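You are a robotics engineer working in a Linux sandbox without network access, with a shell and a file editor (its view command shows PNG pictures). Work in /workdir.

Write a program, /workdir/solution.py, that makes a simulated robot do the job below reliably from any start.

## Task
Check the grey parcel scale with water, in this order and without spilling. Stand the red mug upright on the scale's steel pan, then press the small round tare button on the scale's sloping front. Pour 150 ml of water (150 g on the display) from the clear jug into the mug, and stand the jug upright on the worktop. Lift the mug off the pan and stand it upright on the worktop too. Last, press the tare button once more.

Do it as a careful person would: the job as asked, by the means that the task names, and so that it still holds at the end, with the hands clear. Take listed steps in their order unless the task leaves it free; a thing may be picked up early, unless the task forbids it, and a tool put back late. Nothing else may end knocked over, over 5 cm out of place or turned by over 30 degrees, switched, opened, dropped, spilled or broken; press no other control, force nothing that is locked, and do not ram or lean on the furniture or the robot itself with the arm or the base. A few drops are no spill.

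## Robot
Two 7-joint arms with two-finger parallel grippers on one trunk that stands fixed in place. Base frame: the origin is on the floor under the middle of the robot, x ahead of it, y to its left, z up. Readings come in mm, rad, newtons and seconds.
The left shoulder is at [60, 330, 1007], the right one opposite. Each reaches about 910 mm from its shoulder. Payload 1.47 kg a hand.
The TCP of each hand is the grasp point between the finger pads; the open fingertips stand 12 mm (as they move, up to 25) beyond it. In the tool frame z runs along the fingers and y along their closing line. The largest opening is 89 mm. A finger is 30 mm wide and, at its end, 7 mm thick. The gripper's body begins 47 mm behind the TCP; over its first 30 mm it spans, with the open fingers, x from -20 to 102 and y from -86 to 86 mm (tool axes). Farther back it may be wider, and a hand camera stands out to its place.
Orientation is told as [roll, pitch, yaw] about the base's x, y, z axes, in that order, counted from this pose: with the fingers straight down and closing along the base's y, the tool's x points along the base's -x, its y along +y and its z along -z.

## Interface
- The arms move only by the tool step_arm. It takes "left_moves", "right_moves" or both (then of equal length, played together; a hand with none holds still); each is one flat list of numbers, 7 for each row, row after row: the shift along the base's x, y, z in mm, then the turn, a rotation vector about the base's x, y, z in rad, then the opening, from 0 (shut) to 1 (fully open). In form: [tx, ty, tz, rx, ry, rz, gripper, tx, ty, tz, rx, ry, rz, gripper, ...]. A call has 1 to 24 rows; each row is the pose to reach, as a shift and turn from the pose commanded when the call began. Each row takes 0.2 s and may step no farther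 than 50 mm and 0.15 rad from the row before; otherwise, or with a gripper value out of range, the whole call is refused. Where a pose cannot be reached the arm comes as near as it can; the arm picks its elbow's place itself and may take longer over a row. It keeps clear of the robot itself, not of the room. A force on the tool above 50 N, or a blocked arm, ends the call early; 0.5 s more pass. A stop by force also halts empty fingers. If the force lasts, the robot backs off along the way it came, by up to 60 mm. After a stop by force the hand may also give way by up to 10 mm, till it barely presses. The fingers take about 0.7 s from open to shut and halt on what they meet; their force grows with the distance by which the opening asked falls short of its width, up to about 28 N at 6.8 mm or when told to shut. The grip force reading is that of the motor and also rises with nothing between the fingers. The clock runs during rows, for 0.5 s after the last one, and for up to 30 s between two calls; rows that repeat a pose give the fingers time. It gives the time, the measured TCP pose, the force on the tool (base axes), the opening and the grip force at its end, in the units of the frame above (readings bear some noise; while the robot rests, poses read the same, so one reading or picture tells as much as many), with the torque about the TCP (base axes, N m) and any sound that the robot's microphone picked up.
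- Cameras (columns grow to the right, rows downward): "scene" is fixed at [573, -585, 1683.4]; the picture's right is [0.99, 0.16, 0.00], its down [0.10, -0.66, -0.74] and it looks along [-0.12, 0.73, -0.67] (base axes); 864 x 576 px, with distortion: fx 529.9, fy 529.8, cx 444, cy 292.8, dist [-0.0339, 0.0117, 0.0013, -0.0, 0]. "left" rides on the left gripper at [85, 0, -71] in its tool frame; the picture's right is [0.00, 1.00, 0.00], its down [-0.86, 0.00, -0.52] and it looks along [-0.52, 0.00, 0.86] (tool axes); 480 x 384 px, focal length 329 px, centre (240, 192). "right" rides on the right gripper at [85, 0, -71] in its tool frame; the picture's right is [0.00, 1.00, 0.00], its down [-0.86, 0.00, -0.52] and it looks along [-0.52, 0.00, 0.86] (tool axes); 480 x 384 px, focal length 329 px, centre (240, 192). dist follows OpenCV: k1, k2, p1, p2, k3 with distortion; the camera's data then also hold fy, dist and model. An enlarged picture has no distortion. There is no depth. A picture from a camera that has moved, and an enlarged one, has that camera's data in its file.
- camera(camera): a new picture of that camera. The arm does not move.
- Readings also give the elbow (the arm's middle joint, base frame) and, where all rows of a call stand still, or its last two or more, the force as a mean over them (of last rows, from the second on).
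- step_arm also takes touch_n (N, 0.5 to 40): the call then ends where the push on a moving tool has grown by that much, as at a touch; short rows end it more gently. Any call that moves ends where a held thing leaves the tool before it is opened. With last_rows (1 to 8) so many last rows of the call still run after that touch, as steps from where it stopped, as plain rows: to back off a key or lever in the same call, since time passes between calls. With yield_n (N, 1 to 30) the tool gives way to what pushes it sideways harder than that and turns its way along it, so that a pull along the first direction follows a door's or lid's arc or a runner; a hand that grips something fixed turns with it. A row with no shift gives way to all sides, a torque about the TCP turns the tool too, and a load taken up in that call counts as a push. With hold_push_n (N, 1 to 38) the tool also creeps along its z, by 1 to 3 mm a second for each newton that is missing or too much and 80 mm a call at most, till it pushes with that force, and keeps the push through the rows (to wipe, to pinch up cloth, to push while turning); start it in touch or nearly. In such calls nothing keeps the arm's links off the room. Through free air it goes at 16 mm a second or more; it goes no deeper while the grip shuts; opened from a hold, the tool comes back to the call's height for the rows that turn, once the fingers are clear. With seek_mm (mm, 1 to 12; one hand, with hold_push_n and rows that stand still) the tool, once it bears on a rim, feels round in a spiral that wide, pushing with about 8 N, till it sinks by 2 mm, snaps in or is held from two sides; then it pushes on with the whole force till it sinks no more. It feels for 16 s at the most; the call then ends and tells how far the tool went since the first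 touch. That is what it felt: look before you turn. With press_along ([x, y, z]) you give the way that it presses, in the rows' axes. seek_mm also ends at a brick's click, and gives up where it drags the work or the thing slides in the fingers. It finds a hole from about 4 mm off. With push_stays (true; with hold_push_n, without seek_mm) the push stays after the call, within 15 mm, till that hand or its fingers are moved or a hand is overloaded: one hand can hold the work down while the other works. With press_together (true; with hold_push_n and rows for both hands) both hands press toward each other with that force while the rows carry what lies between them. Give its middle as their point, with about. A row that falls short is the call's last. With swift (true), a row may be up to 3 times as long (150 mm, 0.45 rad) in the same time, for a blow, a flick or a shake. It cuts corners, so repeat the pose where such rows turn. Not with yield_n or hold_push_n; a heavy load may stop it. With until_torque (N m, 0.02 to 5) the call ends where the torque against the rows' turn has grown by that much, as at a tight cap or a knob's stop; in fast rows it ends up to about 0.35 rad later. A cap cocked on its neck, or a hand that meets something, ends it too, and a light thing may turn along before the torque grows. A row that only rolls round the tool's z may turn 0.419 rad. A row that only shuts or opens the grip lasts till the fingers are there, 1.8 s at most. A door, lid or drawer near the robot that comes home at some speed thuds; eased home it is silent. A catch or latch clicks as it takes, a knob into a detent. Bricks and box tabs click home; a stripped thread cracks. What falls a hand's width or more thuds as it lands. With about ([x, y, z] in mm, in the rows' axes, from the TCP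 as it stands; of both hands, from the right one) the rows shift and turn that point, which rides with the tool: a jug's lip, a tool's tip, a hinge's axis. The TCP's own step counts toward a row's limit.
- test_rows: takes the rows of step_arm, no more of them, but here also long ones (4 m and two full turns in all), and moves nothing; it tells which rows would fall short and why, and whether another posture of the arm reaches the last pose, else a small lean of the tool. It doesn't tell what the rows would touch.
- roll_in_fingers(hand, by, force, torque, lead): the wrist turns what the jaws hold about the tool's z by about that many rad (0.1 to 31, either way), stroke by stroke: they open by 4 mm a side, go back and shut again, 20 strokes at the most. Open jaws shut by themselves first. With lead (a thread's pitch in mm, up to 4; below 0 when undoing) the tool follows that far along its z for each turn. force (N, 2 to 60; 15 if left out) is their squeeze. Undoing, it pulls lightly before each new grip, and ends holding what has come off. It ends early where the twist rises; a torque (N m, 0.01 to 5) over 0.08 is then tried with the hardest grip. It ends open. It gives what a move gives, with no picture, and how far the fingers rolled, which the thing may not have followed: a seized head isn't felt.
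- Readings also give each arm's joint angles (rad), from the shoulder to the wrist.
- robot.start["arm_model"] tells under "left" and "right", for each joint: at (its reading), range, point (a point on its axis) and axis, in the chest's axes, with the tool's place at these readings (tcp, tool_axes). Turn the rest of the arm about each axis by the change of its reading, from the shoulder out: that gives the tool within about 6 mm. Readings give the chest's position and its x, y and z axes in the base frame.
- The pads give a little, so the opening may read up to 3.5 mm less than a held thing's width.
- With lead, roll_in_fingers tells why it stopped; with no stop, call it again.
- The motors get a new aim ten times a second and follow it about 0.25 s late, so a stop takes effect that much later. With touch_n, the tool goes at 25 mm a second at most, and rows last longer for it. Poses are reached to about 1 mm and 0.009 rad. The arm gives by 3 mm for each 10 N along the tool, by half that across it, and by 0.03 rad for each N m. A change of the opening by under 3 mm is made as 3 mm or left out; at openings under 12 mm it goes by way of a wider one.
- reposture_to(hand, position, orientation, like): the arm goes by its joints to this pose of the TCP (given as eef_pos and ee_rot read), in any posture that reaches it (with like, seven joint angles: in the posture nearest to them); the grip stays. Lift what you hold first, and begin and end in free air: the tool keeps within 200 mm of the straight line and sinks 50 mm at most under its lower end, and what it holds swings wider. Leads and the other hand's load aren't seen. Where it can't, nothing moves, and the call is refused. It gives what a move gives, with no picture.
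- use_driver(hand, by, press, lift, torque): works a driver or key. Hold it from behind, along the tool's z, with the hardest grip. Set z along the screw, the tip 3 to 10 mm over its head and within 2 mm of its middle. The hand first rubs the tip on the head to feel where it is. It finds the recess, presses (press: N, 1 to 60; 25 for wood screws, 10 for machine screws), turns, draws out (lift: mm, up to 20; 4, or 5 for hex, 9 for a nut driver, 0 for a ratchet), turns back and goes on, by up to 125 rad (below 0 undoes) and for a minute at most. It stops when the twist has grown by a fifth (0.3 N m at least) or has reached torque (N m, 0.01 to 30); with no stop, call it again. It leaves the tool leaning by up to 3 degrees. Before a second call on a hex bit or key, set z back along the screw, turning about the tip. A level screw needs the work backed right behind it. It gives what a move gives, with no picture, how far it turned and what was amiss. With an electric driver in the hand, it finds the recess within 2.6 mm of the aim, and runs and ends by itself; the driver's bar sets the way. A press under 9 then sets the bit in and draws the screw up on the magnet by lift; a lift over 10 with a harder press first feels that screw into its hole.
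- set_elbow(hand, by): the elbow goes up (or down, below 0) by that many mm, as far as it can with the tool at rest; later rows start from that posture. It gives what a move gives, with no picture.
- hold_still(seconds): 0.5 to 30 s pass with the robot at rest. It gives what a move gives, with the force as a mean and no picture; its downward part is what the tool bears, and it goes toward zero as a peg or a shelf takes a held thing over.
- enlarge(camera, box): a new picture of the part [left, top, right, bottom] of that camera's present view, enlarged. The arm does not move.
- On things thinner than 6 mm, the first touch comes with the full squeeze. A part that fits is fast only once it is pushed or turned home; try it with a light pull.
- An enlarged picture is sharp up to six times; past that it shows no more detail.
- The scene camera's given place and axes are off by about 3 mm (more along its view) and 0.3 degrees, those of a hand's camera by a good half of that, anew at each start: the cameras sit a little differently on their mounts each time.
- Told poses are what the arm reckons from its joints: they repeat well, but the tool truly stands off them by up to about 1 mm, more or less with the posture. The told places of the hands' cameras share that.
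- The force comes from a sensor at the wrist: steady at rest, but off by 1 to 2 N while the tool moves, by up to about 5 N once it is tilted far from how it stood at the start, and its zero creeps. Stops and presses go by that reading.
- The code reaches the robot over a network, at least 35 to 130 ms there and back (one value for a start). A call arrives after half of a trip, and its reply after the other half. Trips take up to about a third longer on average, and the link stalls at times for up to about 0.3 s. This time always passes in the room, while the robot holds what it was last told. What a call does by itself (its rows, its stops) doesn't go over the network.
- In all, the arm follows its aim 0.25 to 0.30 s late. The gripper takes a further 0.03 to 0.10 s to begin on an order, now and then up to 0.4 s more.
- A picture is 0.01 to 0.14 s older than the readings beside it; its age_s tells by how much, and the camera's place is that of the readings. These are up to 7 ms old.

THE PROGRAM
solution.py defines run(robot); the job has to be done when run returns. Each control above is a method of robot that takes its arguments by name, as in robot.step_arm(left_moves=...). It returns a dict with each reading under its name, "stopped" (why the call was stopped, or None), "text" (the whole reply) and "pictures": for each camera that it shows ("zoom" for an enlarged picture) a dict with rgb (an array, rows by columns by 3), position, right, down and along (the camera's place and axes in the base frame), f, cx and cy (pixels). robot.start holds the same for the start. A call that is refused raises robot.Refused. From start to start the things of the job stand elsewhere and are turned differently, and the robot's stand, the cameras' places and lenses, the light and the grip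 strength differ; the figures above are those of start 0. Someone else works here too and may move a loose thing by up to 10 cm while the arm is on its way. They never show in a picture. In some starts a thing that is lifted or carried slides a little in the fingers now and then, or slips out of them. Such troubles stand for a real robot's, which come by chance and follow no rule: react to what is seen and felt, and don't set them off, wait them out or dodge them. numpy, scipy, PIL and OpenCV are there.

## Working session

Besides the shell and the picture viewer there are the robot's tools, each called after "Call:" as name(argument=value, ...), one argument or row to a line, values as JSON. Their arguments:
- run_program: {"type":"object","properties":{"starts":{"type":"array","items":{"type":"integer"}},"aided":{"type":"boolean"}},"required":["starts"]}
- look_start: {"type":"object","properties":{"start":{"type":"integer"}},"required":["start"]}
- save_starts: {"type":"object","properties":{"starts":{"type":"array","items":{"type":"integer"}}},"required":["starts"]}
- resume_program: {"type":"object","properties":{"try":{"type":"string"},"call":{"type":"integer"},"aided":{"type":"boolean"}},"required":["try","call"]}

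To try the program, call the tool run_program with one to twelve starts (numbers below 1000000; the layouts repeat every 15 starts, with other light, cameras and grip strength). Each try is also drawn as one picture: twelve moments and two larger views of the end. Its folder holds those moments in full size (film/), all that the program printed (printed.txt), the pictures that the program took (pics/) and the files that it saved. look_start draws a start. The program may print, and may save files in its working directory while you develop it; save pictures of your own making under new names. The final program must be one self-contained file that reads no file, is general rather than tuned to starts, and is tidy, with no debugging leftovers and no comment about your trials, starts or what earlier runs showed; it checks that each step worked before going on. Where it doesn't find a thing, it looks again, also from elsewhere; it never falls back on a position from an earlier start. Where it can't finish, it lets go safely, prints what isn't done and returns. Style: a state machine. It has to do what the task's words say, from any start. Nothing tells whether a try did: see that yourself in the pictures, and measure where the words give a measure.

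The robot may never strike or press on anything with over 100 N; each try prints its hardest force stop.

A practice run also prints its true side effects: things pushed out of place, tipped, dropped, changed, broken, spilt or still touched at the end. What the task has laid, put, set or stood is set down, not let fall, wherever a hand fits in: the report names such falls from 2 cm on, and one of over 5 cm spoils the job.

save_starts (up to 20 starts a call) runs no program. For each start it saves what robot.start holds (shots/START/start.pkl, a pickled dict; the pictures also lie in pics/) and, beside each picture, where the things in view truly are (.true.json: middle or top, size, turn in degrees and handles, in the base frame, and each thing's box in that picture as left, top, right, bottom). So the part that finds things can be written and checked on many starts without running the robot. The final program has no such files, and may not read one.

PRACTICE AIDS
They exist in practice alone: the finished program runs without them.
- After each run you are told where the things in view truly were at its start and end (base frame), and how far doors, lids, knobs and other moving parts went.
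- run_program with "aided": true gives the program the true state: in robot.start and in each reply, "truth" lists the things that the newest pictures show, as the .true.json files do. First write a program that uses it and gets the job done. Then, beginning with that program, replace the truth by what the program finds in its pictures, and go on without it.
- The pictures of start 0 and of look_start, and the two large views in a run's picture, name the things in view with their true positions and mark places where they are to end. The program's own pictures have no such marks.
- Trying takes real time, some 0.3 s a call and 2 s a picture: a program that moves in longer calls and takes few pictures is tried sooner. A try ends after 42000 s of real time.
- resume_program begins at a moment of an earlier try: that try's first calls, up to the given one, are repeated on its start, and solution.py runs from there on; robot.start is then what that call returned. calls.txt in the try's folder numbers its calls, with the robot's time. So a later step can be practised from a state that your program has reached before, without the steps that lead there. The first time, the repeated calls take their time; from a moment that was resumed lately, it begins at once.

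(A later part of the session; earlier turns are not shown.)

```bash
cd /workdir; grep -n -A70 "== aim" runs/035_start317/printed.txt | cut -c1-170 | head -80; ls runs/035_start306 runs/035_start306/film; tail -12 runs/035_start306/calls.txt | cut -c1-200
```

```text
53:[ 116.3| 162] == aim
54-[ 120.1| 169]   v29 find_mug scene [ 731.   271.  1011.8] -96 ERR [-3.3  3.1 -2.9] 1.0 deg 0.2s
55-[ 122.9| 174]   v30 find_held_jug scene [ 541.1  175.5 1105.1] -158 ERR [ 1.8  1.  -0.7] 1.7 deg tilt 51.2 in hand [-1.1 -3.9 -2.2] bar [ 1.2  1.4 -1.5] 0.1s
56-[ 128.6| 183]    look_from right cpu 1
57-[ 128.6| 183]   v31 display right 0 tilt 51.22  Fz -12.5 M [-120.6 -142.7  -10. ] lip [14.9 12.6 79.8]
58-[ 130.7| 196]   v32 find_held_jug scene [ 532.9  173.7 1095.3] -155 ERR [0.6 3.9 0.4] 1.7 deg tilt 60.1 in hand [-1.1 -4.  -1.8] bar [ 0.9  3.2 -0.5] 0.1s
59-[ 130.7| 196] == pour
60-[ 130.7| 201]   v33 display right 0 tilt 60.06  Fz -12.6 M [-64.3  51.6  10. ] lip [13.   3.2 37.5]
61-[ 130.7| 204]   v34 find_held_jug scene [ 532.5  174.  1095.7] -155 ERR [ 0.8  3.3 -0.3] 0.6 deg tilt 60.1 in hand [-1.2 -4.1 -1.2] bar [ 1.1  4.1 -0.4] 0.1s
62-[ 132.5| 247]   v35 find_held_jug scene [ 525.   170.7 1118.8] -155 ERR [-1.9  2.7 -2.9] 0.9 deg tilt 70.4 in hand [-0.8 -4.9 -1.5] bar [ 1.7  2.5 -0.5] 0.1s
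63-[ 132.5| 253]   v36 display right 0 tilt 69.56  Fz -12.5 M [-96.8 220.5 -10. ] lip [12.4  1.8 24.5]
64-[ 134.3| 306]   v37 find_held_jug scene [ 525.9  168.1 1125.2] -155 ERR [-0.1  0.9 -1.5] 1.0 deg tilt 71.8 in hand [-0.5 -5.  -1.8] bar [2.7 4.  1.1] 0.1s
65-[ 134.3| 313]   v38 display right 0 tilt 70.84  Fz -12.7 M [-67.5 284.1 -60. ] lip [13.7  2.6 24.3]
66-[ 135.4| 346]   v39 find_held_jug scene [ 524.6  169.3 1128.8] -155 ERR [-0.3  0.6 -1.6] 1.4 deg tilt 73.1 in hand [-0.6 -4.8 -2.7] bar [2.  1.7 0.3] 0.1s
67-[ 135.4| 354]   v40 display right 0 tilt 72.39  Fz -12.4 M [-118.6  340.6   10. ] lip [14.   2.1 23. ]
68-[ 136.5| 394]   v41 find_held_jug scene [ 520.7  170.1 1135.5] -155 ERR [-4.4  1.6 -3.9] 2.8 deg tilt 75.5 in hand [-0.4 -6.  -3.4] bar [ 2.1 -3.1  0. ] 0.1s
69-[ 136.5| 403]   v42 display right 0 tilt 73.50  Fz -12.7 M [-69.7 351.2 -30. ] lip [15.   2.  22.3]
70-[ 137.5| 446]   v43 find_held_jug scene [ 523.6  169.3 1139.1] -155 ERR [-2.6  3.5 -1.9] 2.5 deg tilt 75.9 in hand [-0.2 -5.2 -2.4] bar [2.  1.4 0.2] 0.1s
71-[ 137.5| 454]   v44 display right 10 tilt 74.70  Fz -12.3 M [-115.2  372.1  -20. ] lip [14.6 -0.2 23.3]
72-[ 138.6| 500]   v45 find_held_jug scene [ 525.2  169.2 1144.5] -156 ERR [ 2.  -3.3 -0.8] 4.8 deg tilt 76.8 in hand [-0.4 -5.  -6.1] bar [ 2.6 -3.1  1.1] 0.1s
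73-[ 138.6| 509]   v46 display right 20 tilt 75.88  Fz -12.5 M [-97.7 386.1 -30. ] lip [13.3 -0.2 24.7]
74-[ 139.7| 552]   v47 find_held_jug scene [ 524.9  168.3 1147.4] -154 ERR [-0.8 -1.3 -2. ] 3.5 deg tilt 78.1 in hand [ 0.7 -5.3 -4.5] bar [ 2.5 -0.6  0.1] 0.1s
75-[ 139.7| 560]   v48 display right 35 tilt 76.80  Fz -12.3 M [-85.2 413.3 -10. ] lip [13.6 -0.5 23.5]
76-[ 140.7| 605]   v49 find_held_jug scene None 0.1s
77-[ 140.7| 613]   v50 display right 60 tilt 78.06  Fz -11.9 M [-103.4  421.7  -50. ] lip [14.2  0.4 23.3]
78-[ 141.7| 657]   v51 find_held_jug scene [ 525.1  171.2 1153.4] -155 ERR [-0.2  0.6 -1.8] 3.0 deg tilt 79.3 in hand [-0.2 -4.8 -3.9] bar [2.4 0.4 0.2] 0.1s
79-[ 141.7| 665]   v52 display right 80 tilt 78.53  Fz -11.9 M [-85.2 413.3 -20. ] lip [14.3 -2.3 24.1]
80-[ 142.9| 716]   v53 find_held_jug scene [ 526.1  176.2 1150.7] -158 ERR [-2.1  1.  -2.2] 1.6 deg tilt 77.4 in hand [-3.5 -2.3 -3.8] bar [ 3.3  4.1 -2.2] 0.1s
81-[ 142.9| 724]   v54 display right 95 tilt 79.18  Fz -11.1 M [-143.2  406.9   40. ] lip [ 9.2 12.4 29.4]
82-[ 143.9| 765]   v55 find_held_jug scene [ 525.2  177.2 1152.9] -159 ERR [-3.8  2.8 -2.3] 3.4 deg tilt 78.2 in hand [-3.5 -2.4 -5.8] bar [ 2.9 -0.6 -2. ] 0.1s
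83-[ 143.9| 773]   v56 display right 95 tilt 79.80  Fz -11.7 M [-98.5 408.4 -10. ] lip [ 8.6 11.4 29.5]
84-[ 145.1| 818]   v57 find_held_jug scene [ 526.3  176.6 1156. ] -159 ERR [-2.9 -0.2 -2.8] 3.5 deg tilt 78.8 in hand [-3.4 -2.4 -6.4] bar [ 2.8 -1.6 -2.1] 0.1s
85-[ 145.1| 826]   v58 display right 100 tilt 80.48  Fz -11.6 M [-90.1 426.6 -30. ] lip [ 7.9 11.  29.9]
86-[ 146.2| 864]   v59 find_held_jug scene [ 528.1  175.5 1158.4] -158 ERR [-3.3  3.2 -2.6] 2.7 deg tilt 79.3 in hand [-3.2 -2.  -4.2] bar [ 2.9  4.  -2.2] 0.1s
87-[ 146.2| 871]   v60 display right 100 tilt 81.35  Fz -11.6 M [-122.3  452.4  -30. ] lip [ 7.8 12.7 30.3]
88-[ 147.2| 902]   v61 find_held_jug scene [ 531.4  174.2 1161.7] -158 ERR [ 1.5 -3.4 -0.5] 4.5 deg tilt 79.9 in hand [-3.  -1.4 -7.8] bar [ 3.1  0.5 -1. ] 0.1s
89-[ 147.2| 909]   v62 display right 105 tilt 82.56  Fz -11.3 M [-132.1  478.9   10. ] lip [ 7.3 10.8 29.5]
90-[ 148.5| 945]   v63 find_held_jug scene [ 523.7  173.7 1169.6] -156 ERR [-11.2   5.8  -6.7] 5.9 deg tilt 83.5 in hand [-1.2 -4.3 -4.8] bar [ 2.2 -0.8 -3.3] 0.1s
91-[ 148.5| 950]   v64 display right 125 tilt 83.20  Fz -11.6 M [-68.5 449.7  20. ] lip [ 8.6  9.2 29.4]
92-[ 149.7| 981]   v65 display right 135 tilt 83.20  Fz -11.2 M [-95.8 462.2  20. ] lip [ 7.1 10.9 30.9]
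93-[ 149.7| 984]   v66 display right 135 tilt 83.20  Fz -11.2 M [-95.8 462.2  20. ] lip [ 7.1 10.9 30.9]
94-[ 150.6|1007]   v67 display right 145 tilt 83.59  Fz -10.9 M [-127.2  465.6  -30. ] lip [ 8.1  8.3 29.4]
95-[ 150.6|1009]   v68 display right 145 tilt 83.59  Fz -10.9 M [-127.2  465.6  -30. ] lip [ 8.1  8.3 29.4]
96-[ 150.6|1013]   v69 display right 145 tilt 83.59  Fz -10.9 M [-127.2  465.6  -30. ] lip [ 8.1  8.3 29.4]
97-[ 150.6|1015]   v70 display right 145 tilt 83.59  Fz -10.9 M [-127.2  465.6  -30. ] lip [ 8.1  8.3 29.4]
98-[ 150.6|1018]   v71 display right 150 tilt 83.59  Fz -10.9 M [-127.2  465.6  -30. ] lip [ 8.1  8.3 29.4]
99-[ 154.8|1077] == pour
100-[ 154.8|1078]   v72 display right 155 tilt 58.31  Fz -10.9 M [-124.3  -30.9   10. ] lip [12.   7.  42.4]
101-The display shows 155 g, which is too much.
102-[ 154.8|1078] == stand_jug
103-[ 186.2|1133]    release F [-2.   1.2 -0.2] unladen 0.1 z 909.2
104-[ 193.5|1144]   v73 find_jug scene None 0.1s
105-[ 198.8|1150]    look_from left cpu 0
106-[ 198.8|1151]   v74 find_jug left [510.3  99.  908.2] -161 ERR [ 1.5  1.6 -1.8] 1.0 deg 0.1s
107-[ 198.8|1152]   v75 find_jug scene None 0.1s
108-[ 198.8|1152] == take_mug
109-[ 198.8|1153]   v76 find_mug scene [ 733.2  268.1 1014.1] -93 ERR [-1.2  0.2 -0.6] 3.6 deg 0.2s
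110-[ 211.9|1176]    begin left cost 1.9 open 89 pitch 45 heading 0 q [-0.5  0.2  0.3  1.5  0.7  1.1 -1.3] cpu 9
111-[ 213.0|1181]   v77 find_mug left [ 734.   268.9 1015.2] -97 ERR [-0.3  1.   0.5] 0.4 deg 2.9s
112-[ 213.0|1186]   v78 find_jug scene None 0.1s
113-[ 218.9|1190]   v79 find_mug left [ 735.2  268.2 1013.3] -97 ERR [ 0.9  0.4 -1.4] 0.4 deg 0.2s
114-[ 222.0|1195]   v80 find_mug scene [ 731.8  269.6 1012.1] -93 ERR [-2.5  1.7 -2.6] 3.6 deg 0.2s
115-[ 226.7|1203]    pick_up weight 4.6 width 78.4 squeeze 27.7 M [-50. -80.   0.] in hand off by [-0.3 -0.2  2. ] tilt 0 cpu 4
116-[ 226.7|1203] == stand_mug
117-[ 249.2|1235]    release F [-1.1  0.   3.1] unladen 0.2 z 904.6
118-[ 255.7|1242]   v81 find_mug left [670.1 -75.  909.1] -36 ERR [ 1.7  0.1 -0.6] 0.6 deg 0.2s
119-[ 255.7|1244]   v82 find_mug scene [671.8 -73.9 907.7] -32 ERR [ 3.4  1.2 -2. ] 3.4 deg 0.2s
120-[ 255.7|1244] == tare
121-[ 255.7|1245]    refresh_scale [ 749.1  293.2 1012.5] -44.6 lean 0.9 worktop 910.6 scene_error [ 4.5 -7.3  0. ] ERR [-0.9  3.2 -2.5] 0.4 cpu 0
122-[ 261.4|1251]    begin left cost 3.9 open 0 pitch 73 heading 0 q [ 0.4  0.5  0.2  1.  -0.4  1.5 -0.3] cpu 0
123-[ 261.4|1251]   v83 find_button left [677.2 133.3 972.4] ERR [ 1.2  2.3 -3.6] 0.0s
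runs/035_start306:
calls.txt
film
film.png
pics
printed.txt
solution.py
v001_find_mug.pkl
v002_find_mug.pkl
v003_find_scale.pkl
v004_find_mug.pkl
v005_find_mug.pkl
v006_find_jug.pkl
v007_find_jug.pkl
v008_find_jug.pkl
v009_find_mug.pkl
v010_find_mug.pkl
v011_find_jug.pkl
v012_find_mug.pkl
v013_find_mug.pkl
v014_find_mug.pkl
v015_find_mug.pkl
v016_find_mug.pkl
v017_find_mug.pkl
v018_find_mug.pkl
v019_find_mug.pkl
v020_find_mug.pkl
v021_find_mug.pkl

runs/035_start306/film:
00_0s.png
01_8s.png
02_9s.png
03_17s.png
04_29s.png
05_41s.png
06_49s.png
07_63s.png
08_73s.png
09_85s.png
10_91s.png
11_97s.png
30 48.6 s step_arm
31 50.5 s step_arm
32 54.9 s step_arm
33 55.0 s camera
34 56.7 s enlarge
35 63.3 s step_arm
36 67.2 s enlarge
37 73.0 s enlarge
38 78.9 s enlarge
39 84.8 s enlarge
40 91.1 s enlarge
41 97.0 s enlarge
```

View /workdir/runs/035_start306/film.png

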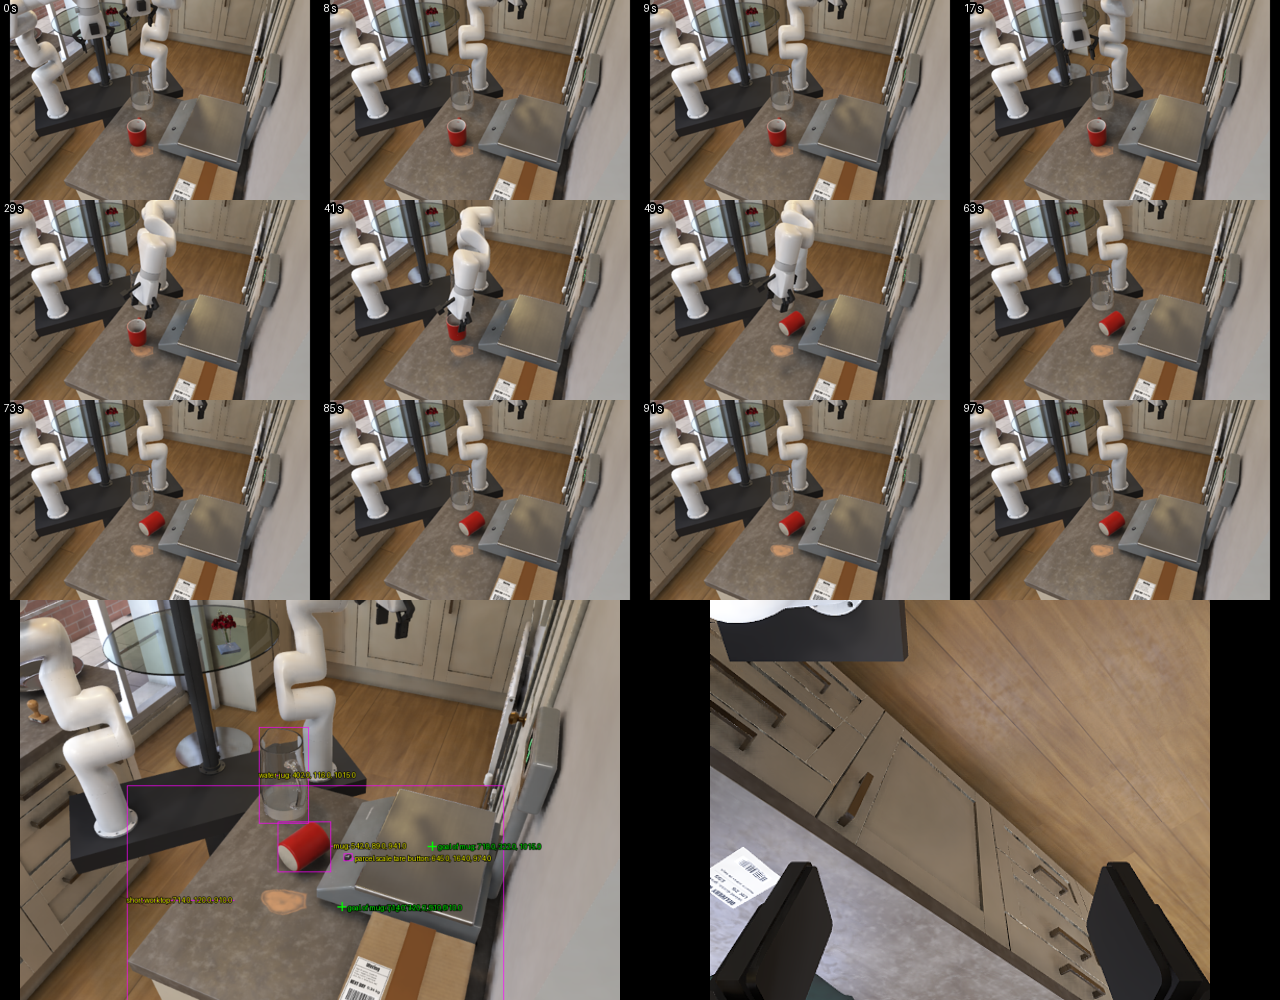

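```bash
cd /workdir && cat src/c_arm.py
```

```text
# ---------------------------------------------------------------- arms and the room around them

FULL_OPENING = 89
CAMERA_MOUNT = facing([-0.5175, 0, 0.8557], Y, [85, 0, -71])
# Balls (x, y, z, radius) that cover the hand in the tool's frame, and the held things in theirs.
HAND_BALLS = np.array([[0, 0, -250, 55], [0, 0, -200, 50], [0, 0, -155, 48], [0, 22, -115, 44], [0, -22, -115, 44],
                       [0, 30, -80, 34], [0, -30, -80, 34], [85, 0, -74, 25], [58, 0, -100, 22], [-45, 0, -125, 30]],
                      float)
BALLS = {
    "mug": np.array([[*p, 20] for h in (19, 77) for p in circle(24, h, 6)] + [[60, 0, 55, 24]], float),
    "jug": np.array([[*p, 25] for r, h in ((38, 23), (38, 70), (32, 125), (30, 188)) for p in circle(r, h, 8)]
                    + [[-52, 0, 202, 12], [90, 0, 160, 26], [90, 0, 100, 26]], float)}
# The room that the open fingers take as they shut on the mug, and the hand's body, in the tool's frame.
FINGER_BOX, PALM_BOX = ((-15, 38, -47), (15, 55, 15)), ((-30, -86, -200), (102, 86, -47))
FINGER_CORNERS = np.array(list(itertools.product((-15, 15), (-55, -38, 38, 55), (-25, 15), (0,))), float)


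def finger_balls(opening):
    shut = np.array([[0, side * y, z, radius] for side in (1, -1)
                     for y, z, radius in ((2, 2, 16), (6, -22, 18), (22, -52, 22))], float)
    return shut + np.asarray(opening)[..., None, None] / 2 * np.sign(shut) * [0, 1, 0, 0]


def carry_balls(T, balls):
    centres = apply(T, balls[..., :3])
    return np.concatenate([centres, np.broadcast_to(balls[..., 3:], centres.shape[:-1] + (1,))], -1)


class Arm:
    """Kinematics of one arm; every method works on a batch of postures."""

    def __init__(self, start, hand):
        model = start["arm_model"][hand]
        chest = pose(np.array(start["chest axes"]).T, start["chest position"])
        self.reference = np.array(model["at"])
        self.low, self.high = np.array(model["range"]).T
        self.points = apply(chest, model["point"])
        self.axes = unit(np.array(model["axis"]) @ chest[:3, :3].T)
        self.crosses = np.array([np.cross(np.eye(3), a) for a in self.axes])
        self.tool = chest @ facing(model["tool_axes"][2], np.array(model["tool_axes"][0]), model["tcp"])
        self.shoulder = self.points[0]
        self.mirror = np.sign(self.axes[0, 2])
        self.column = np.array([[*(self.shoulder - depth * Z), 75] for depth in (0, 100, 200)])

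    def forward(self, q):
        """Tool poses, joint points and joint axes."""
        angle = (np.atleast_2d(q) - self.reference)[..., None, None]
        turns = np.eye(3) + np.sin(angle) * self.crosses + (1 - np.cos(angle)) * (self.crosses @ self.crosses)
        n = len(angle)
        points, axes = np.empty((n, 7, 3)), np.empty((n, 7, 3))
        R, p = np.broadcast_to(np.eye(3), (n, 3, 3)), self.shoulder
        for i in range(7):
            p = p + R @ (self.points[i] - self.points[max(i - 1, 0)])
            points[:, i], axes[:, i] = p, R @ self.axes[i]
            R = R @ turns[:, i]
        T = np.tile(np.eye(4), (n, 1, 1))
        T[:, :3, :3], T[:, :3, 3] = R @ self.tool[:3, :3], p + R @ (self.tool[:3, 3] - self.points[6])
        return T, points, axes

    def solve(self, goal, q, rounds):
        """The postures that reach the goal poses with the least change from q, and how far they miss."""
        reach = 300.0
        for k in range(rounds + 1):
            T, points, axes = self.forward(q)
            D = goal[..., :3, :3] @ np.swapaxes(T[:, :3, :3], 1, 2)
            sine = (D[:, [2, 0, 1], [1, 2, 0]] - D[:, [1, 2, 0], [2, 0, 1]]) / 2
            size = norm(sine, axis=1) + 1e-12
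            angle = np.arctan2(size, (np.trace(D, axis1=1, axis2=2) - 1) / 2)
            miss = np.hstack([(goal[..., :3, 3] - T[:, :3, 3]) / reach, sine * (angle / size)[:, None]])
            if k == rounds:
                return q, norm(miss, axis=1) * reach
            Jt = np.concatenate([np.cross(axes, T[:, None, :3, 3] - points) / reach, axes], 2)
            dq = (Jt @ np.linalg.solve(np.swapaxes(Jt, 1, 2) @ Jt + 1e-3 * np.eye(6), miss[..., None]))[..., 0]
            dq *= np.minimum(1, 0.5 / (np.abs(dq).max(1, keepdims=True) + 1e-9))
            q = np.clip(q + dq, self.low, self.high)

    def track(self, poses, q):
        """The postures that the arm takes when it follows the poses from the posture q."""
        postures = [np.atleast_2d(q)]
        for T in poses:
            postures.append(self.solve(T, postures[-1], 5)[0])
        return np.vstack(postures[1:])

    def seeds(self, goal, n, rng):
        """Postures with the elbow up, turned roughly toward the goal."""
        _, points, _ = self.forward(np.array([0, 0, 0, 1.5, 0, 1.5, 0]) * np.ones((1, 7)))
        swing = wrap(bearing(goal[:3, 3] - self.shoulder) - bearing(points[0, 4] - self.shoulder))
        middle = np.array([np.radians(swing) * self.mirror, 0, 0, 1.6, 0, 1.2, 0])
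        spread = np.array([1.0, 0.7, 0.9, 0.7, 1.8, 1.2, 2.6])
        return np.clip(middle + spread * rng.uniform(-1, 1, (n, 7)), self.low, self.high)

    def leeway(self, q):
        """How far (rad) the postures are from a joint's end, or from a stretched elbow."""
        _, points, _ = self.forward(q)
        upper, lower = unit(points[:, 3] - points[:, 1]), unit(points[:, 4] - points[:, 3])
        bend = np.arccos(np.clip((upper * lower).sum(1), -1, 1))
        return np.minimum(np.minimum(q - self.low, self.high - q).min(1), bend - 0.25)

    def balls(self, q):
        """Tool poses, and balls that cover the links from the upper arm to the hand's body."""
        T, points, axes = self.forward(q)
        shoulder, top, elbow, wrist = points[:, 1], points[:, 2], points[:, 3], points[:, 4]
        heel = wrist - axes[:, 4] * ((wrist - elbow) * axes[:, 4]).sum(1, keepdims=True)
        side2, side4, side6 = (self.mirror * axes[:, i] for i in (1, 3, 5))
        links = [(shoulder + 0.35 * (top - shoulder) + 30 * side2, 72), (shoulder + 0.7 * (top - shoulder), 58),
                 (elbow + 35 * side4, 66), (elbow - 55 * side4, 66)]
        links += [(heel + k * (wrist - heel) + a * side4 + b * side6, r) for k, a, b, r in (
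            (0.1, -25, 0, 62), (0.3, 0, 0, 52), (0.5, 0, 0, 50), (0.68, 0, -35, 50), (0.85, 0, -58, 48),
            (1, 0, -58, 52), (1, 0, 10, 56))]
        links = np.stack([np.column_stack([c, np.full(len(c), r)]) for c, r in links], 1)
        return T, np.concatenate([links, carry_balls(T, HAND_BALLS)], 1)


def box_gap(p, low, high):
    d = np.maximum(np.asarray(low) - p, p - np.asarray(high))
    return norm(np.maximum(d, 0), axis=-1) + np.minimum(d.max(-1), 0)


def thing_gap(name, p):
    """Distance of points, given in its own frame, from the mug or the jug."""
    low_radius, top_radius, height, handle_low, handle_high = {
        "mug": (40, 40, 95, (30, -8, 22), (78, 8, 88)),
        "jug": (64, 52, 211, (-64, -13, 50), (112, 13, 195))}[name]
    radius = low_radius + (top_radius - low_radius) * np.clip(p[..., 2] / height, 0, 1)
    d = np.stack([np.hypot(p[..., 0], p[..., 1]) - radius, np.abs(p[..., 2] - height / 2) - height / 2], -1)
    body = norm(np.maximum(d, 0), axis=-1) + np.minimum(d.max(-1), 0)
    return np.minimum(body, box_gap(p, handle_low, handle_high))


def ball_gap(a, b):
    """The least gap between each set of balls in a (n, k, 4) and the balls b (m, 4) or (n, m, 4)."""
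    square = ((a[..., :3] ** 2).sum(-1)[..., None] + (b[..., :3] ** 2).sum(-1)[..., None, :]
              - 2 * a[..., :3] @ np.swapaxes(b[..., :3], -1, -2))
    return (np.sqrt(np.maximum(square, 0)) - a[..., 3, None] - b[..., None, :, 3]).min((-1, -2))


class Room:
    """What an arm has to keep clear of: the scale, the worktop, the wall, loose things and the other arm.

    All that lies ahead of the robot and under the height unseen counts as taken, while things are yet to be found.
    """

    FAR = 3000
    # Boxes in the scale's frame. Whatever stands beside the scale is given room up to the pan's height.
    BOXES = {"display": ((-92, 120, 212), (92, 170, 320)), "post": ((-20, 125, -110), (20, 170, 220)),
             "wall": ((-FAR, 165, -FAR), (FAR, FAR, FAR)), "beside": ((165, -160, -FAR), (FAR, FAR, 10)),
             "doorway": ((-FAR, 20, -FAR), (-380, FAR, FAR))}

    def __init__(self, scale, worktop, unseen, things, robot_balls):
        self.scale, self.worktop, self.unseen = scale, worktop, unseen
        self.things, self.robot_balls = dict(things), robot_balls

    def gap(self, balls, skip=(), near=()):
        """The least gap of each set of balls (n, k, 4). The things named in near may be approached closely."""
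        p = balls[..., :3]
        gaps = {"pole": np.hypot(p[..., 0] + 50, p[..., 1]) - 50}
        if self.unseen is not None:
            gaps["unseen"] = box_gap(p, (250, -self.FAR, -self.FAR), (self.FAR, self.FAR, self.unseen))
        if self.scale is not None:
            s = apply(inv(self.scale), p)
            gaps["worktop"] = p[..., 2] - self.worktop
            gaps["scale"] = np.maximum(box_gap(s, (-162, -203, -120), (162, 165, 0)), (s - BUTTON) @ SLOPE)
            gaps.update({name: box_gap(s, *box) for name, box in self.BOXES.items()})
        gaps.update({name: thing_gap(name, apply(inv(T), p)) for name, T in self.things.items()})
        least = np.min([g + 25 * (name in near) for name, g in gaps.items() if name not in skip], 0)
        return np.minimum((least - balls[..., 3]).min(-1), ball_gap(balls, self.robot_balls))

    def arm_gap(self, arm, q, opening, load=None, touches=()):
        """The least gap of an arm in the postures q, with its fingers and its load (name, pose in the tool)."""
        T, body = arm.balls(q)
        carried = (load[0],) if load else ()
        own_root = np.concatenate([np.broadcast_to(arm.column, (len(T), 3, 4)), body[:, :4]], 1)
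        tips = carry_balls(T, finger_balls(opening))
        gaps = [self.gap(body, skip=carried, near=touches),
                ball_gap(np.concatenate([body[:, 10:], tips], 1), own_root) + 40]
        if load:
            balls = carry_balls(T @ load[1], BALLS[load[0]])
            tips = np.concatenate([tips, balls], 1)
            gaps.append(ball_gap(balls, np.concatenate([own_root, body[:, 4:11]], 1)))
        gaps.append(self.gap(tips, skip=(*carried, *touches)))
        return np.min(gaps, 0)


# ---------------------------------------------------------------- planning

LEAST_GAP = 12
LEAST_LEEWAY = 0.12


class Leg:
    """A stretch of tool poses, what the hand carries on it and what it means to touch."""

    def __init__(self, poses, load=None, touches=(), opening=FULL_OPENING):
        self.poses, self.load, self.touches, self.opening = poses, load, touches, opening


class Way:
    """One way of doing a step: named legs, a cost, and whatever the step wants to remember about it."""

    def __init__(self, legs, cost=0.0, **facts):
        self.legs, self.cost = legs, cost
        self.hand, self.posture, self.opening = None, None, FULL_OPENING
        self.__dict__.update(facts)


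def entry_postures(arm, room, ways, now, rng):
    """For each way, a few different postures that reach its first pose."""
    groups = {}
    for i, way in enumerate(ways):
        groups.setdefault(next(iter(way.legs.values())).poses[0].round(3).tobytes(), []).append(i)
    first = [next(iter(ways[members[0]].legs.values())) for members in groups.values()]
    tries = int(np.clip(2400 // len(first), 10, 60))
    seeds = np.vstack([np.vstack([now, arm.seeds(leg.poses[0], tries - 1, rng)]) for leg in first])
    q, miss = arm.solve(np.repeat([leg.poses[0] for leg in first], tries, 0), seeds, 22)
    leeway = arm.leeway(q)
    elbow = arm.forward(q)[1][:, 3, 2] - arm.shoulder[2]
    good = (miss < 1) & (leeway > LEAST_LEEWAY) & (elbow > 60)
    good &= room.arm_gap(arm, q, np.repeat([leg.opening for leg in first], tries), touches=first[0].touches) > LEAST_GAP
    merit = np.minimum(leeway, 0.7) + elbow / 500
    owners, postures = [], []
    for g, members in enumerate(groups.values()):
        kept = []
        for k in sorted(np.flatnonzero(good[g * tries:(g + 1) * tries]) + g * tries, key=lambda k: -merit[k]):
            if len(kept) < 8 and all(np.abs(q[k] - q[j]).max() > 0.45 for j in kept):
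                kept.append(k)
        for i, k in itertools.product(members, kept):
            owners.append(i)
            postures.append(q[k])
    return np.array(owners, int), np.reshape(postures, (-1, 7))


def rank_ways(arm, hand, room, ways, now, stay=False, caution=1.0):
    """The ways that the arm can follow, best first. With stay, they begin in the posture now."""
    if stay:
        owners, entry = np.arange(len(ways)), np.tile(now, (len(ways), 1))
    elif ways:
        owners, entry = entry_postures(arm, room, ways, now, np.random.default_rng(0))
    if not ways or not len(owners):
        return []
    q = entry
    gap, leeway = np.full(len(q), 60.0), np.full(len(q), 0.6)
    for name, like in ways[0].legs.items():
        poses = np.array([way.legs[name].poses for way in ways])
        loads = like.load and np.array([way.legs[name].load[1] for way in ways])
        openings = np.array([way.legs[name].opening for way in ways])
        for k in range(poses.shape[1]):
            q, miss = arm.solve(poses[owners, k], q, 4)
            load = like.load and (like.load[0], loads[owners])
            gap = np.minimum(gap, room.arm_gap(arm, q, openings[owners], load, like.touches))
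            leeway = np.minimum(leeway, arm.leeway(q))
            alive = (miss < 2) & (gap > caution * LEAST_GAP) & (leeway > caution * LEAST_LEEWAY)
            owners, entry, q, gap, leeway = (a[alive] for a in (owners, entry, q, gap, leeway))
            if not len(owners):
                return []
    cost = np.array([way.cost for way in ways])[owners] + 0.08 * np.abs(entry - now).sum(1)
    cost += 3 * (1 - gap / 60) ** 2 + 4 * (1 - leeway / 0.6) ** 2
    ranked = {}
    for k in np.argsort(cost):
        if owners[k] not in ranked:
            facts = {**ways[owners[k]].__dict__, "cost": cost[k], "hand": hand, "posture": entry[k],
                     "plain_cost": ways[owners[k]].cost}
            ranked[owners[k]] = Way(**facts)
    return list(ranked.values())


def joint_route(arm, room, start, goal, opening):
    """Postures that lead from start to goal through free air, joined by straight lines in joint space."""
    def free(a, b):
        a, b = np.broadcast_arrays(np.atleast_2d(a), np.atleast_2d(b))
        k = np.linspace(0, 1, int(np.abs(b - a).max() / 0.09) + 3)[:, None, None]
        q = a + k * (b - a)
        gap = room.arm_gap(arm, q.reshape(-1, 7), opening).reshape(len(k), -1)
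        moved_off = 40 * np.abs(b - a).max(1) * np.minimum(k[..., 0], 1 - k[..., 0])
        return (gap >= np.minimum(30, np.minimum(gap[0], gap[-1]) - 3 + moved_off)).all(0)

    if free(start, goal)[0]:
        return [goal]
    rng = np.random.default_rng(0)
    from_start, to_goal = [], []
    for spread in (0.3, 0.5, 0.7, 1.0, 1.3):
        q = start + rng.uniform(0, 1, (240, 1)) * (goal - start) + rng.normal(0, spread, (240, 7))
        q = np.clip(q, arm.low + 0.15, arm.high - 0.15)
        q = q[(room.arm_gap(arm, q, opening) > 45) & (arm.leeway(q) > 0.1)]
        q = q[np.argsort(norm(q - start, axis=1) + norm(q - goal, axis=1))][:60]
        if not len(q):
            continue
        first, second = free(start, q), free(q, goal)
        if (first & second).any():
            return [q[first & second][0], goal]
        from_start += list(q[first][:6])
        to_goal += list(q[second][:6])
        for a in from_start if to_goal else ():
            joined = free(a, np.array(to_goal))
            if joined.any():
                return [a, to_goal[np.argmax(joined)], goal]
    return None
```

```bash
cd /workdir && cat src/e_rig.py; cat w/t_relay.py w/t_lie.py; cat w/mock.py
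```

```text
# ---------------------------------------------------------------- the robot

OUT_OF_REACH = "out of reach"


class Rig:
    """The robot's controls in terms of poses; it keeps the last readings and the poses last commanded."""

    def __init__(self, robot):
        self.robot, self.reading = robot, robot.start
        self.arms = {hand: Arm(robot.start, hand) for hand in HANDS}
        self.aim = {hand: self.tool(hand) for hand in HANDS}
        self.opening = {hand: FULL_OPENING for hand in HANDS}

    def read(self, hand, name):
        return np.array(self.reading[f"{hand}_{name}"], float)

    def tool(self, hand):
        R = Rotation.from_euler("xyz", self.read(hand, "ee_rot")).as_matrix()
        return pose(R @ FINGERS_DOWN, self.read(hand, "eef_pos"))

    def joints(self, hand):
        return self.read(hand, "joint angles")

    def width(self, hand):
        return float(self.read(hand, "gripper_width"))

    def balls(self, hand):
        T, body = self.arms[hand].balls(self.joints(hand))
        return np.vstack([self.arms[hand].column, body[0], carry_balls(T[0], finger_balls(self.width(hand)))])

    def wait(self, seconds):
        self.reading = self.robot.hold_still(seconds=seconds)

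    def photograph(self, camera, box=None):
        reply = self.robot.enlarge(camera=camera, box=box) if box else self.robot.camera(camera=camera)
        self.reading = {**self.reading, **reply}
        return reply["pictures"]["zoom" if box else camera]

    def borne(self, hand):
        """The downward force on the resting tool."""
        self.wait(0.5)
        return -self.read(hand, "contact_force")[2]

    def step(self, hand, poses, **options):
        """One call with a row for each pose. Tells why the arm stopped early, if it did."""
        rows = [[*np.concatenate(step_between(self.aim[hand], T)), self.opening[hand] / FULL_OPENING] for T in poses]
        try:
            self.reading = self.robot.step_arm(**{f"{hand}_moves": np.ravel(rows).tolist()}, **options)
        except self.robot.Refused as refusal:
            raise Trouble(f"a move of the {hand} arm was refused: {refusal}") from refusal
        stopped = self.reading["stopped"] or (OUT_OF_REACH if OUT_OF_REACH in self.reading["text"] else None)
        self.aim[hand] = self.tool(hand) if stopped else poses[-1]
        return stopped

    def follow(self, hand, poses, mm=35.0, degrees=6.0, **options):
        """Goes through the poses at up to mm and degrees a row, starting and ending softly."""
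        if not len(poses):
            return None
        poses = [self.aim[hand], *poses]
        steps = [step_between(a, b) for a, b in zip(poses, poses[1:])]
        lengths = [max(norm(d) / mm, np.degrees(norm(w)) / degrees, 1e-6) for d, w in steps]
        marks = np.concatenate([[0], np.cumsum(lengths)])

        def at(mark):
            i = min(np.searchsorted(marks, mark, side="right"), len(steps)) - 1
            (d, w), k = steps[i], (mark - marks[i]) / lengths[i]
            return pose(rotation(k * w) @ poses[i][:3, :3], poses[i][:3, 3] + k * d)

        ends = np.linspace(0, marks[-1], int(marks[-1] / 21) + 2)
        for begin, end in zip(ends, ends[1:]):
            n = int(end - begin) + 3 if end - begin > 1 else 1
            pace = np.cumsum(np.minimum(np.minimum(np.arange(n), np.arange(n)[::-1]) + 1, 3) ** 0.6)
            stopped = self.step(hand, [at(begin + (end - begin) * k) for k in pace / pace[-1]], **options)
            if stopped:
                return stopped
        return None

    def move(self, hand, poses, **options):
        """Like follow, where nothing should stop the arm."""
        stopped = self.follow(hand, poses, **options)
        if stopped:
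            raise Trouble(f"the {hand} arm stopped: {stopped}")

    def grip(self, hand, opening):
        if opening != self.opening[hand]:
            self.opening[hand] = opening
            self.step(hand, [self.aim[hand]])

    def go_to_posture(self, hand, room, goal, will_do):
        """Takes an empty hand through free air to the posture goal, or to one near it of which will_do holds.

        Rows of poses leave the elbow to the robot, so they are used as far as they keep the arm near to its route.
        """
        arm, opening = self.arms[hand], self.width(hand)
        route = joint_route(arm, room, self.joints(hand), goal, opening)
        if route is None:
            raise NoWay(f"no free way for the {hand} arm")
        corners = [self.joints(hand), *route]
        ends = [q for a, b in zip(corners, corners[1:])
                for q in np.linspace(a, b, int(np.abs(b - a).max() / 0.9) + 2)[1:]]
        for k, end in enumerate(ends):
            rest = [self.joints(hand), *ends[k:]]
            wanted = np.vstack([np.linspace(a, b, 11)[1:] for a, b in zip(rest, rest[1:])])
            poses, balls = arm.balls(wanted)
            reached = arm.track(poses, rest[0])
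            reached_poses, reached_balls = arm.balls(reached)
            gap = room.arm_gap(arm, reached, opening)
            safe = ((gap > np.minimum(25, room.arm_gap(arm, wanted, opening) - 5)) & (arm.leeway(reached) > 0.03)
                    & (np.abs(reached_poses - poses).max((1, 2)) < 1))
            if safe.all() and will_do(reached[-1]):
                self.move(hand, list(poses), mm=45, degrees=7.5)
                return
            on_route = safe[:10].all() and np.abs(reached_balls - balls)[:10].max() < 20 and k < len(ends) - 1
            if on_route or not self.reposture(hand, end):
                if not safe[:10].all():
                    raise NoWay(f"the {hand} arm can't change its posture")
                self.move(hand, list(poses[:10]), mm=45, degrees=7.5)

    def reposture(self, hand, q):
        """Moves by the joints, for the changes that rows of poses don't bring about. Tells whether the robot did."""
        T = self.arms[hand].forward(q)[0][0]
        angles = Rotation.from_matrix(T[:3, :3] @ FINGERS_DOWN).as_euler("xyz")
        try:
            self.reading = self.robot.reposture_to(hand=hand, position=T[:3, 3].tolist(), orientation=angles.tolist(),
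                                                   like=q.tolist())
        except self.robot.Refused:
            return False
        self.aim[hand] = self.tool(hand) if self.reading["stopped"] else T
        if self.reading["stopped"]:
            raise Trouble(f"the {hand} arm stopped: {self.reading['stopped']}")
        return True


from t_plan import *
for s in (2,3,8,13,14,1):
    st=start(s); P=true_poses(true(s)); arms={h:Arm(st,h) for h in HANDS}; S=P['scale']
    now={h:np.array(st[h+'_joint angles']) for h in HANDS}
    print('--',s,'jug',apply(inv(S),P['jug'][:3,3]).round(),wrap(heading_of(P['jug'])-heading_of(S)))
    pan=[(apply(S,[0,-40,0]),'scale',0)]
    for r,b in ((130,-270),(140,-330),(150,-390),(190,-270),(190,-390),(-50,-400)):
        spot=apply(S,[r,b,-105]); 
        if thing_gap('jug',apply(inv(P['jug']),spot+60*Z))<60: continue
        out=[]
        for hd in (0,45,135,180,-135,-45):
            room=mk(st,dict(P,mug=standing(spot,heading_of(S)+hd)),'left',arms)
            w=rank_ways(arms['left'],'left',room,mug_ways(arms['left'],room,pan),now['left']); out.append(f'{hd}:{w[0].cost:.1f}/{w[0].gap:.0f}' if w else f'{hd}:-')
        room=mk(st,P,'right',arms); w=rank_ways(arms['right'],'right',room,mug_ways(arms['right'],room,[(spot,'worktop',0)]),now['right'])
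        hs=sorted({int(round(wrap(heading_of(x.put@x.held)-heading_of(S))/45)*45) for x in w})
        print('  ',r,b,' '.join(out),'| right',desc(w,[]),hs)
exec(open('/workdir/w/mk.py').read())
rng=np.random.default_rng(int(sys.argv[1])); res=[]
def shell(T): return np.c_[apply(T,np.vstack([circle(39,z,16) for z in(0,30,60,95)]+[MUG_HANDLE])),np.zeros(73)][None]
for s in eval(sys.argv[2]):
    job=make(s); S=job.scale; out=[]
    for kind in ('flat','flat','flat','flat','pan','lean','lean'):
        for _ in range(3000):
            x,y={'flat':(rng.uniform(60,260),rng.uniform(-400,-230)),'pan':(rng.uniform(0,110),rng.uniform(-70,0)),'lean':(rng.uniform(80,200),rng.uniform(-260,-200))}[kind]
            tilt=rng.uniform(35,70) if kind=='lean' else 90
            roll=rng.uniform(90,270) if kind=='lean' else rng.choice([-65,65])
            T=standing(apply(S,[x,y,0])*[1,1,0]+Z*((1015 if kind=='pan' else 910)+middle_height(tilt)),rng.uniform(0,360))@turn(Y,tilt)@turn(Z,roll)@shift(-MUG_MIDDLE)
            job.things['mug']=T; r=job.room('left'); g=r.gap(shell(T),('mug','worktop'))[0]
            if kind=='lean' and -3<g<2 and unit(T[:3,2]*[1,1,0])@S[:3,1]>.5 or kind=='flat' and g>0 or kind=='pan': break
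        t=time.process_time(); ok='-'
        ok=''
        for rnd in range(3):
          for (ground,rests),hand in itertools.product((('scale',stood_mugs),('worktop',stood_mugs),('worktop',laid_mugs)),job.hands_by_nearness(S[:3,3])):
            job.parked=set(HANDS); W=job.plan_mug_carrying(hand,ground) if rests is stood_mugs else job.plan_mug_turning(hand)
            if W: ok+='%s%s%.0f'%(hand[0],ground[0] if rests is stood_mugs else 'L',W[0].cost); break
          if not W: ok+='-'; break
          if rests is stood_mugs: break
          job.things['mug']=W[0].put@W[0].held
        out.append('%s:%s'%(kind,ok)+('(%d,%d,%d)'%(x,y,wrap(bearing(T[:3,2])-heading_of(S))) if '-' in ok else '')+' %.0fs'%(time.process_time()-t))
    print(s,*out,flush=True)
# kinematic stand-in for the robot: checks that a build runs to its end before it goes to the simulator
import sys,pickle,json,numpy as np,time,types
sys.path.insert(0,'/workdir/w'); from tools import true,dirv
ns={}; exec(compile(open(sys.argv[2] if len(sys.argv)>2 else '/workdir/solution.py').read(),'solution.py','exec'),ns); N=types.SimpleNamespace(**ns)
ns['pickle']=types.SimpleNamespace(dump=lambda *a:0); ns['pack']=lambda v:0; ns['open']=lambda *a:0
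ns['USE_TRUTH']={'find_mug','find_jug','find_scale','find_button','find_held_jug'}
s=int(sys.argv[1]); st=pickle.load(open(f'/workdir/shots/{s}/start.pkl','rb')); T=true(s)
Rot=N.Rotation; FD=N.FINGERS_DOWN
class Mock:
    class Refused(Exception): pass
    def __init__(m):
        m.start=st; m.r=dict(st,stopped=None,text=''); m.arms={h:N.Arm(st,h) for h in N.HANDS}; m.held=None; m.tare=0; m.water=0; m.onset=75; m.gap=(999,0)
        p=T['parcel scale pan']; m.S=N.standing([*p['top'][:2],1015],p['yaw'])
        m.P={n:N.standing(np.array(T[k]['centre'])-o*dirv(T[k]['yaw'])-[0,0,z],T[k]['yaw']) for n,k,o,z in(('mug','mug',19,47.3),('jug','water jug',24,105))}
        st['truth']=m.truth()
    def truth(m):
        d=lambda k,P,c,h:dict(name=k,centre=N.apply(P,c),yaw=N.bearing(P[:3,0]),tilt=N.lean_of(P),handles=[N.apply(P,h)])
        return [d('mug',m.P['mug'],[19,0,47.3],[54,0,55]),d('water jug',m.P['jug'],[24,0,105],[104.5,0,134]),dict(name='parcel scale pan',top=m.S[:3,3],yaw=N.heading_of(m.S)),dict(name='parcel scale tare button',handles=[N.apply(m.S,N.BUTTON)])]
    def gross(m): return (300+m.water)*(abs(m.P['mug'][2,3]-1015)<8)
    def set(m,h,q,dt):
        P=m.arms[h].forward(q)[0][0]; m.r['time']+=dt
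        m.r[h+'_joint angles']=list(np.ravel(q)); m.r[h+'_eef_pos']=list(P[:3,3]); m.r[h+'_ee_rot']=list(Rot.from_matrix(P[:3,:3]@FD).as_euler('xyz')); F=0
        if m.held and m.held[0]==h:
            n=m.held[1]; m.P[n]=P@m.held[2]; l=N.apply(N.inv(m.S),m.P[n][:3,3]); ground=1015 if abs(l[0])<150 and abs(l[1])<112 else 910
            F=-{'mug':3,'jug':12}[n]+3*max(0,ground-N.apply(m.P[n],N.circle(45,0,12))[:,2].min())
        elif m.r[h+'_gripper_width']<1:
            d=N.apply(N.inv(m.S),N.apply(P,[0,0,25]))-N.BUTTON
            if np.linalg.norm(d)<25: F=max(0,-3*(d@N.SLOPE))
        m.r[h+'_contact_force']=[0,0,F]; m.flow(dt); return P,F
    def flow(m,dt):
        for _ in range(10): m.water+=dt/10*0.05*max(0,29*(N.lean_of(m.P['jug'])-m.onset)-m.water)**1.5
    def fresh(m): m.r=dict(m.r,stopped=None,text='')
    def reposture_to(m,hand,position,orientation,like): m.fresh(); m.set(hand,np.array(like),2); return m.r
    def hold_still(m,seconds): m.fresh(); m.r['time']+=seconds+.5; m.flow(seconds+.5); return m.r
    def camera(m,camera):
        p=dict(st['pictures'][camera]); m.flow(.1)
        if camera!='scene': C=m.arms[camera].forward(np.array(m.r[camera+'_joint angles']))[0][0]@N.CAMERA_MOUNT; p.update(position=C[:3,3],right=C[:3,0],down=C[:3,1],along=C[:3,2])
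        m.r['time']+=.1
        return dict(stopped=None,text='',pictures={camera:p,'zoom':p},truth=m.truth())
    def enlarge(m,camera,box): return m.camera(camera)
    def step_arm(m,touch_n=50,**k):
        m.fresh()
        for h in N.HANDS:
            if h+'_moves' in k:
                q=np.array([m.r[h+'_joint angles']]); P0=m.arms[h].forward(q)[0][0]; rows=np.reshape(k[h+'_moves'],(-1,7)); assert len(rows)<=24; F0=m.r[h+'_contact_force'][2]
                d=np.diff(np.vstack([np.zeros(7),rows]),axis=0); assert np.linalg.norm(d[:,:3],axis=1).max()<=50 and np.linalg.norm(d[:,3:6],axis=1).max()<=.155,d
                for r in rows:
                    q,miss=m.arms[h].solve(N.pose(N.rotation(r[3:6])@P0[:3,:3],P0[:3,3]+r[:3]),q,6); P,F=m.set(h,q,.2)
                    if miss[0]>3: m.r['text']='out of reach'; break
                    if F-F0>touch_n:
                        m.r['stopped']='touch'
                        if not m.held: m.tare=m.gross(); m.r['text']='heard: click'
                        break
                m.r['time']+=.5; m.flow(.5)
                if r[6]>0: m.r[h+'_gripper_width']=89*r[6]; m.held=None if m.held and m.held[0]==h else m.held
                elif not m.held:
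                    w=0
                    for n,c,rad,wd in(('mug',[0,0,80],48,78),('jug',N.HANDLE_BAR,10,17)):
                        dd=np.linalg.norm(N.apply(m.P[n],c)-P[:3,3])
                        if dd<rad: m.held=(h,n,N.inv(P)@m.P[n]); w=4 if n=='mug' and dd>25 else wd
                    m.r[h+'_gripper_width']=w
        return m.r
ns['fit_scale']=lambda v,S,k:N.Fit(M.S,1,1)
M=Mock(); M.r['left_wrist_torque']=M.r['right_wrist_torque']=[0,0,0]; ns['_read']=lambda v,S:int(5*round((M.gross()-M.tare)/5))
t=time.time(); ns['run'](M); print('mock ended after %.0f s, robot time %.0f'%(time.time()-t,M.r['time']))
```

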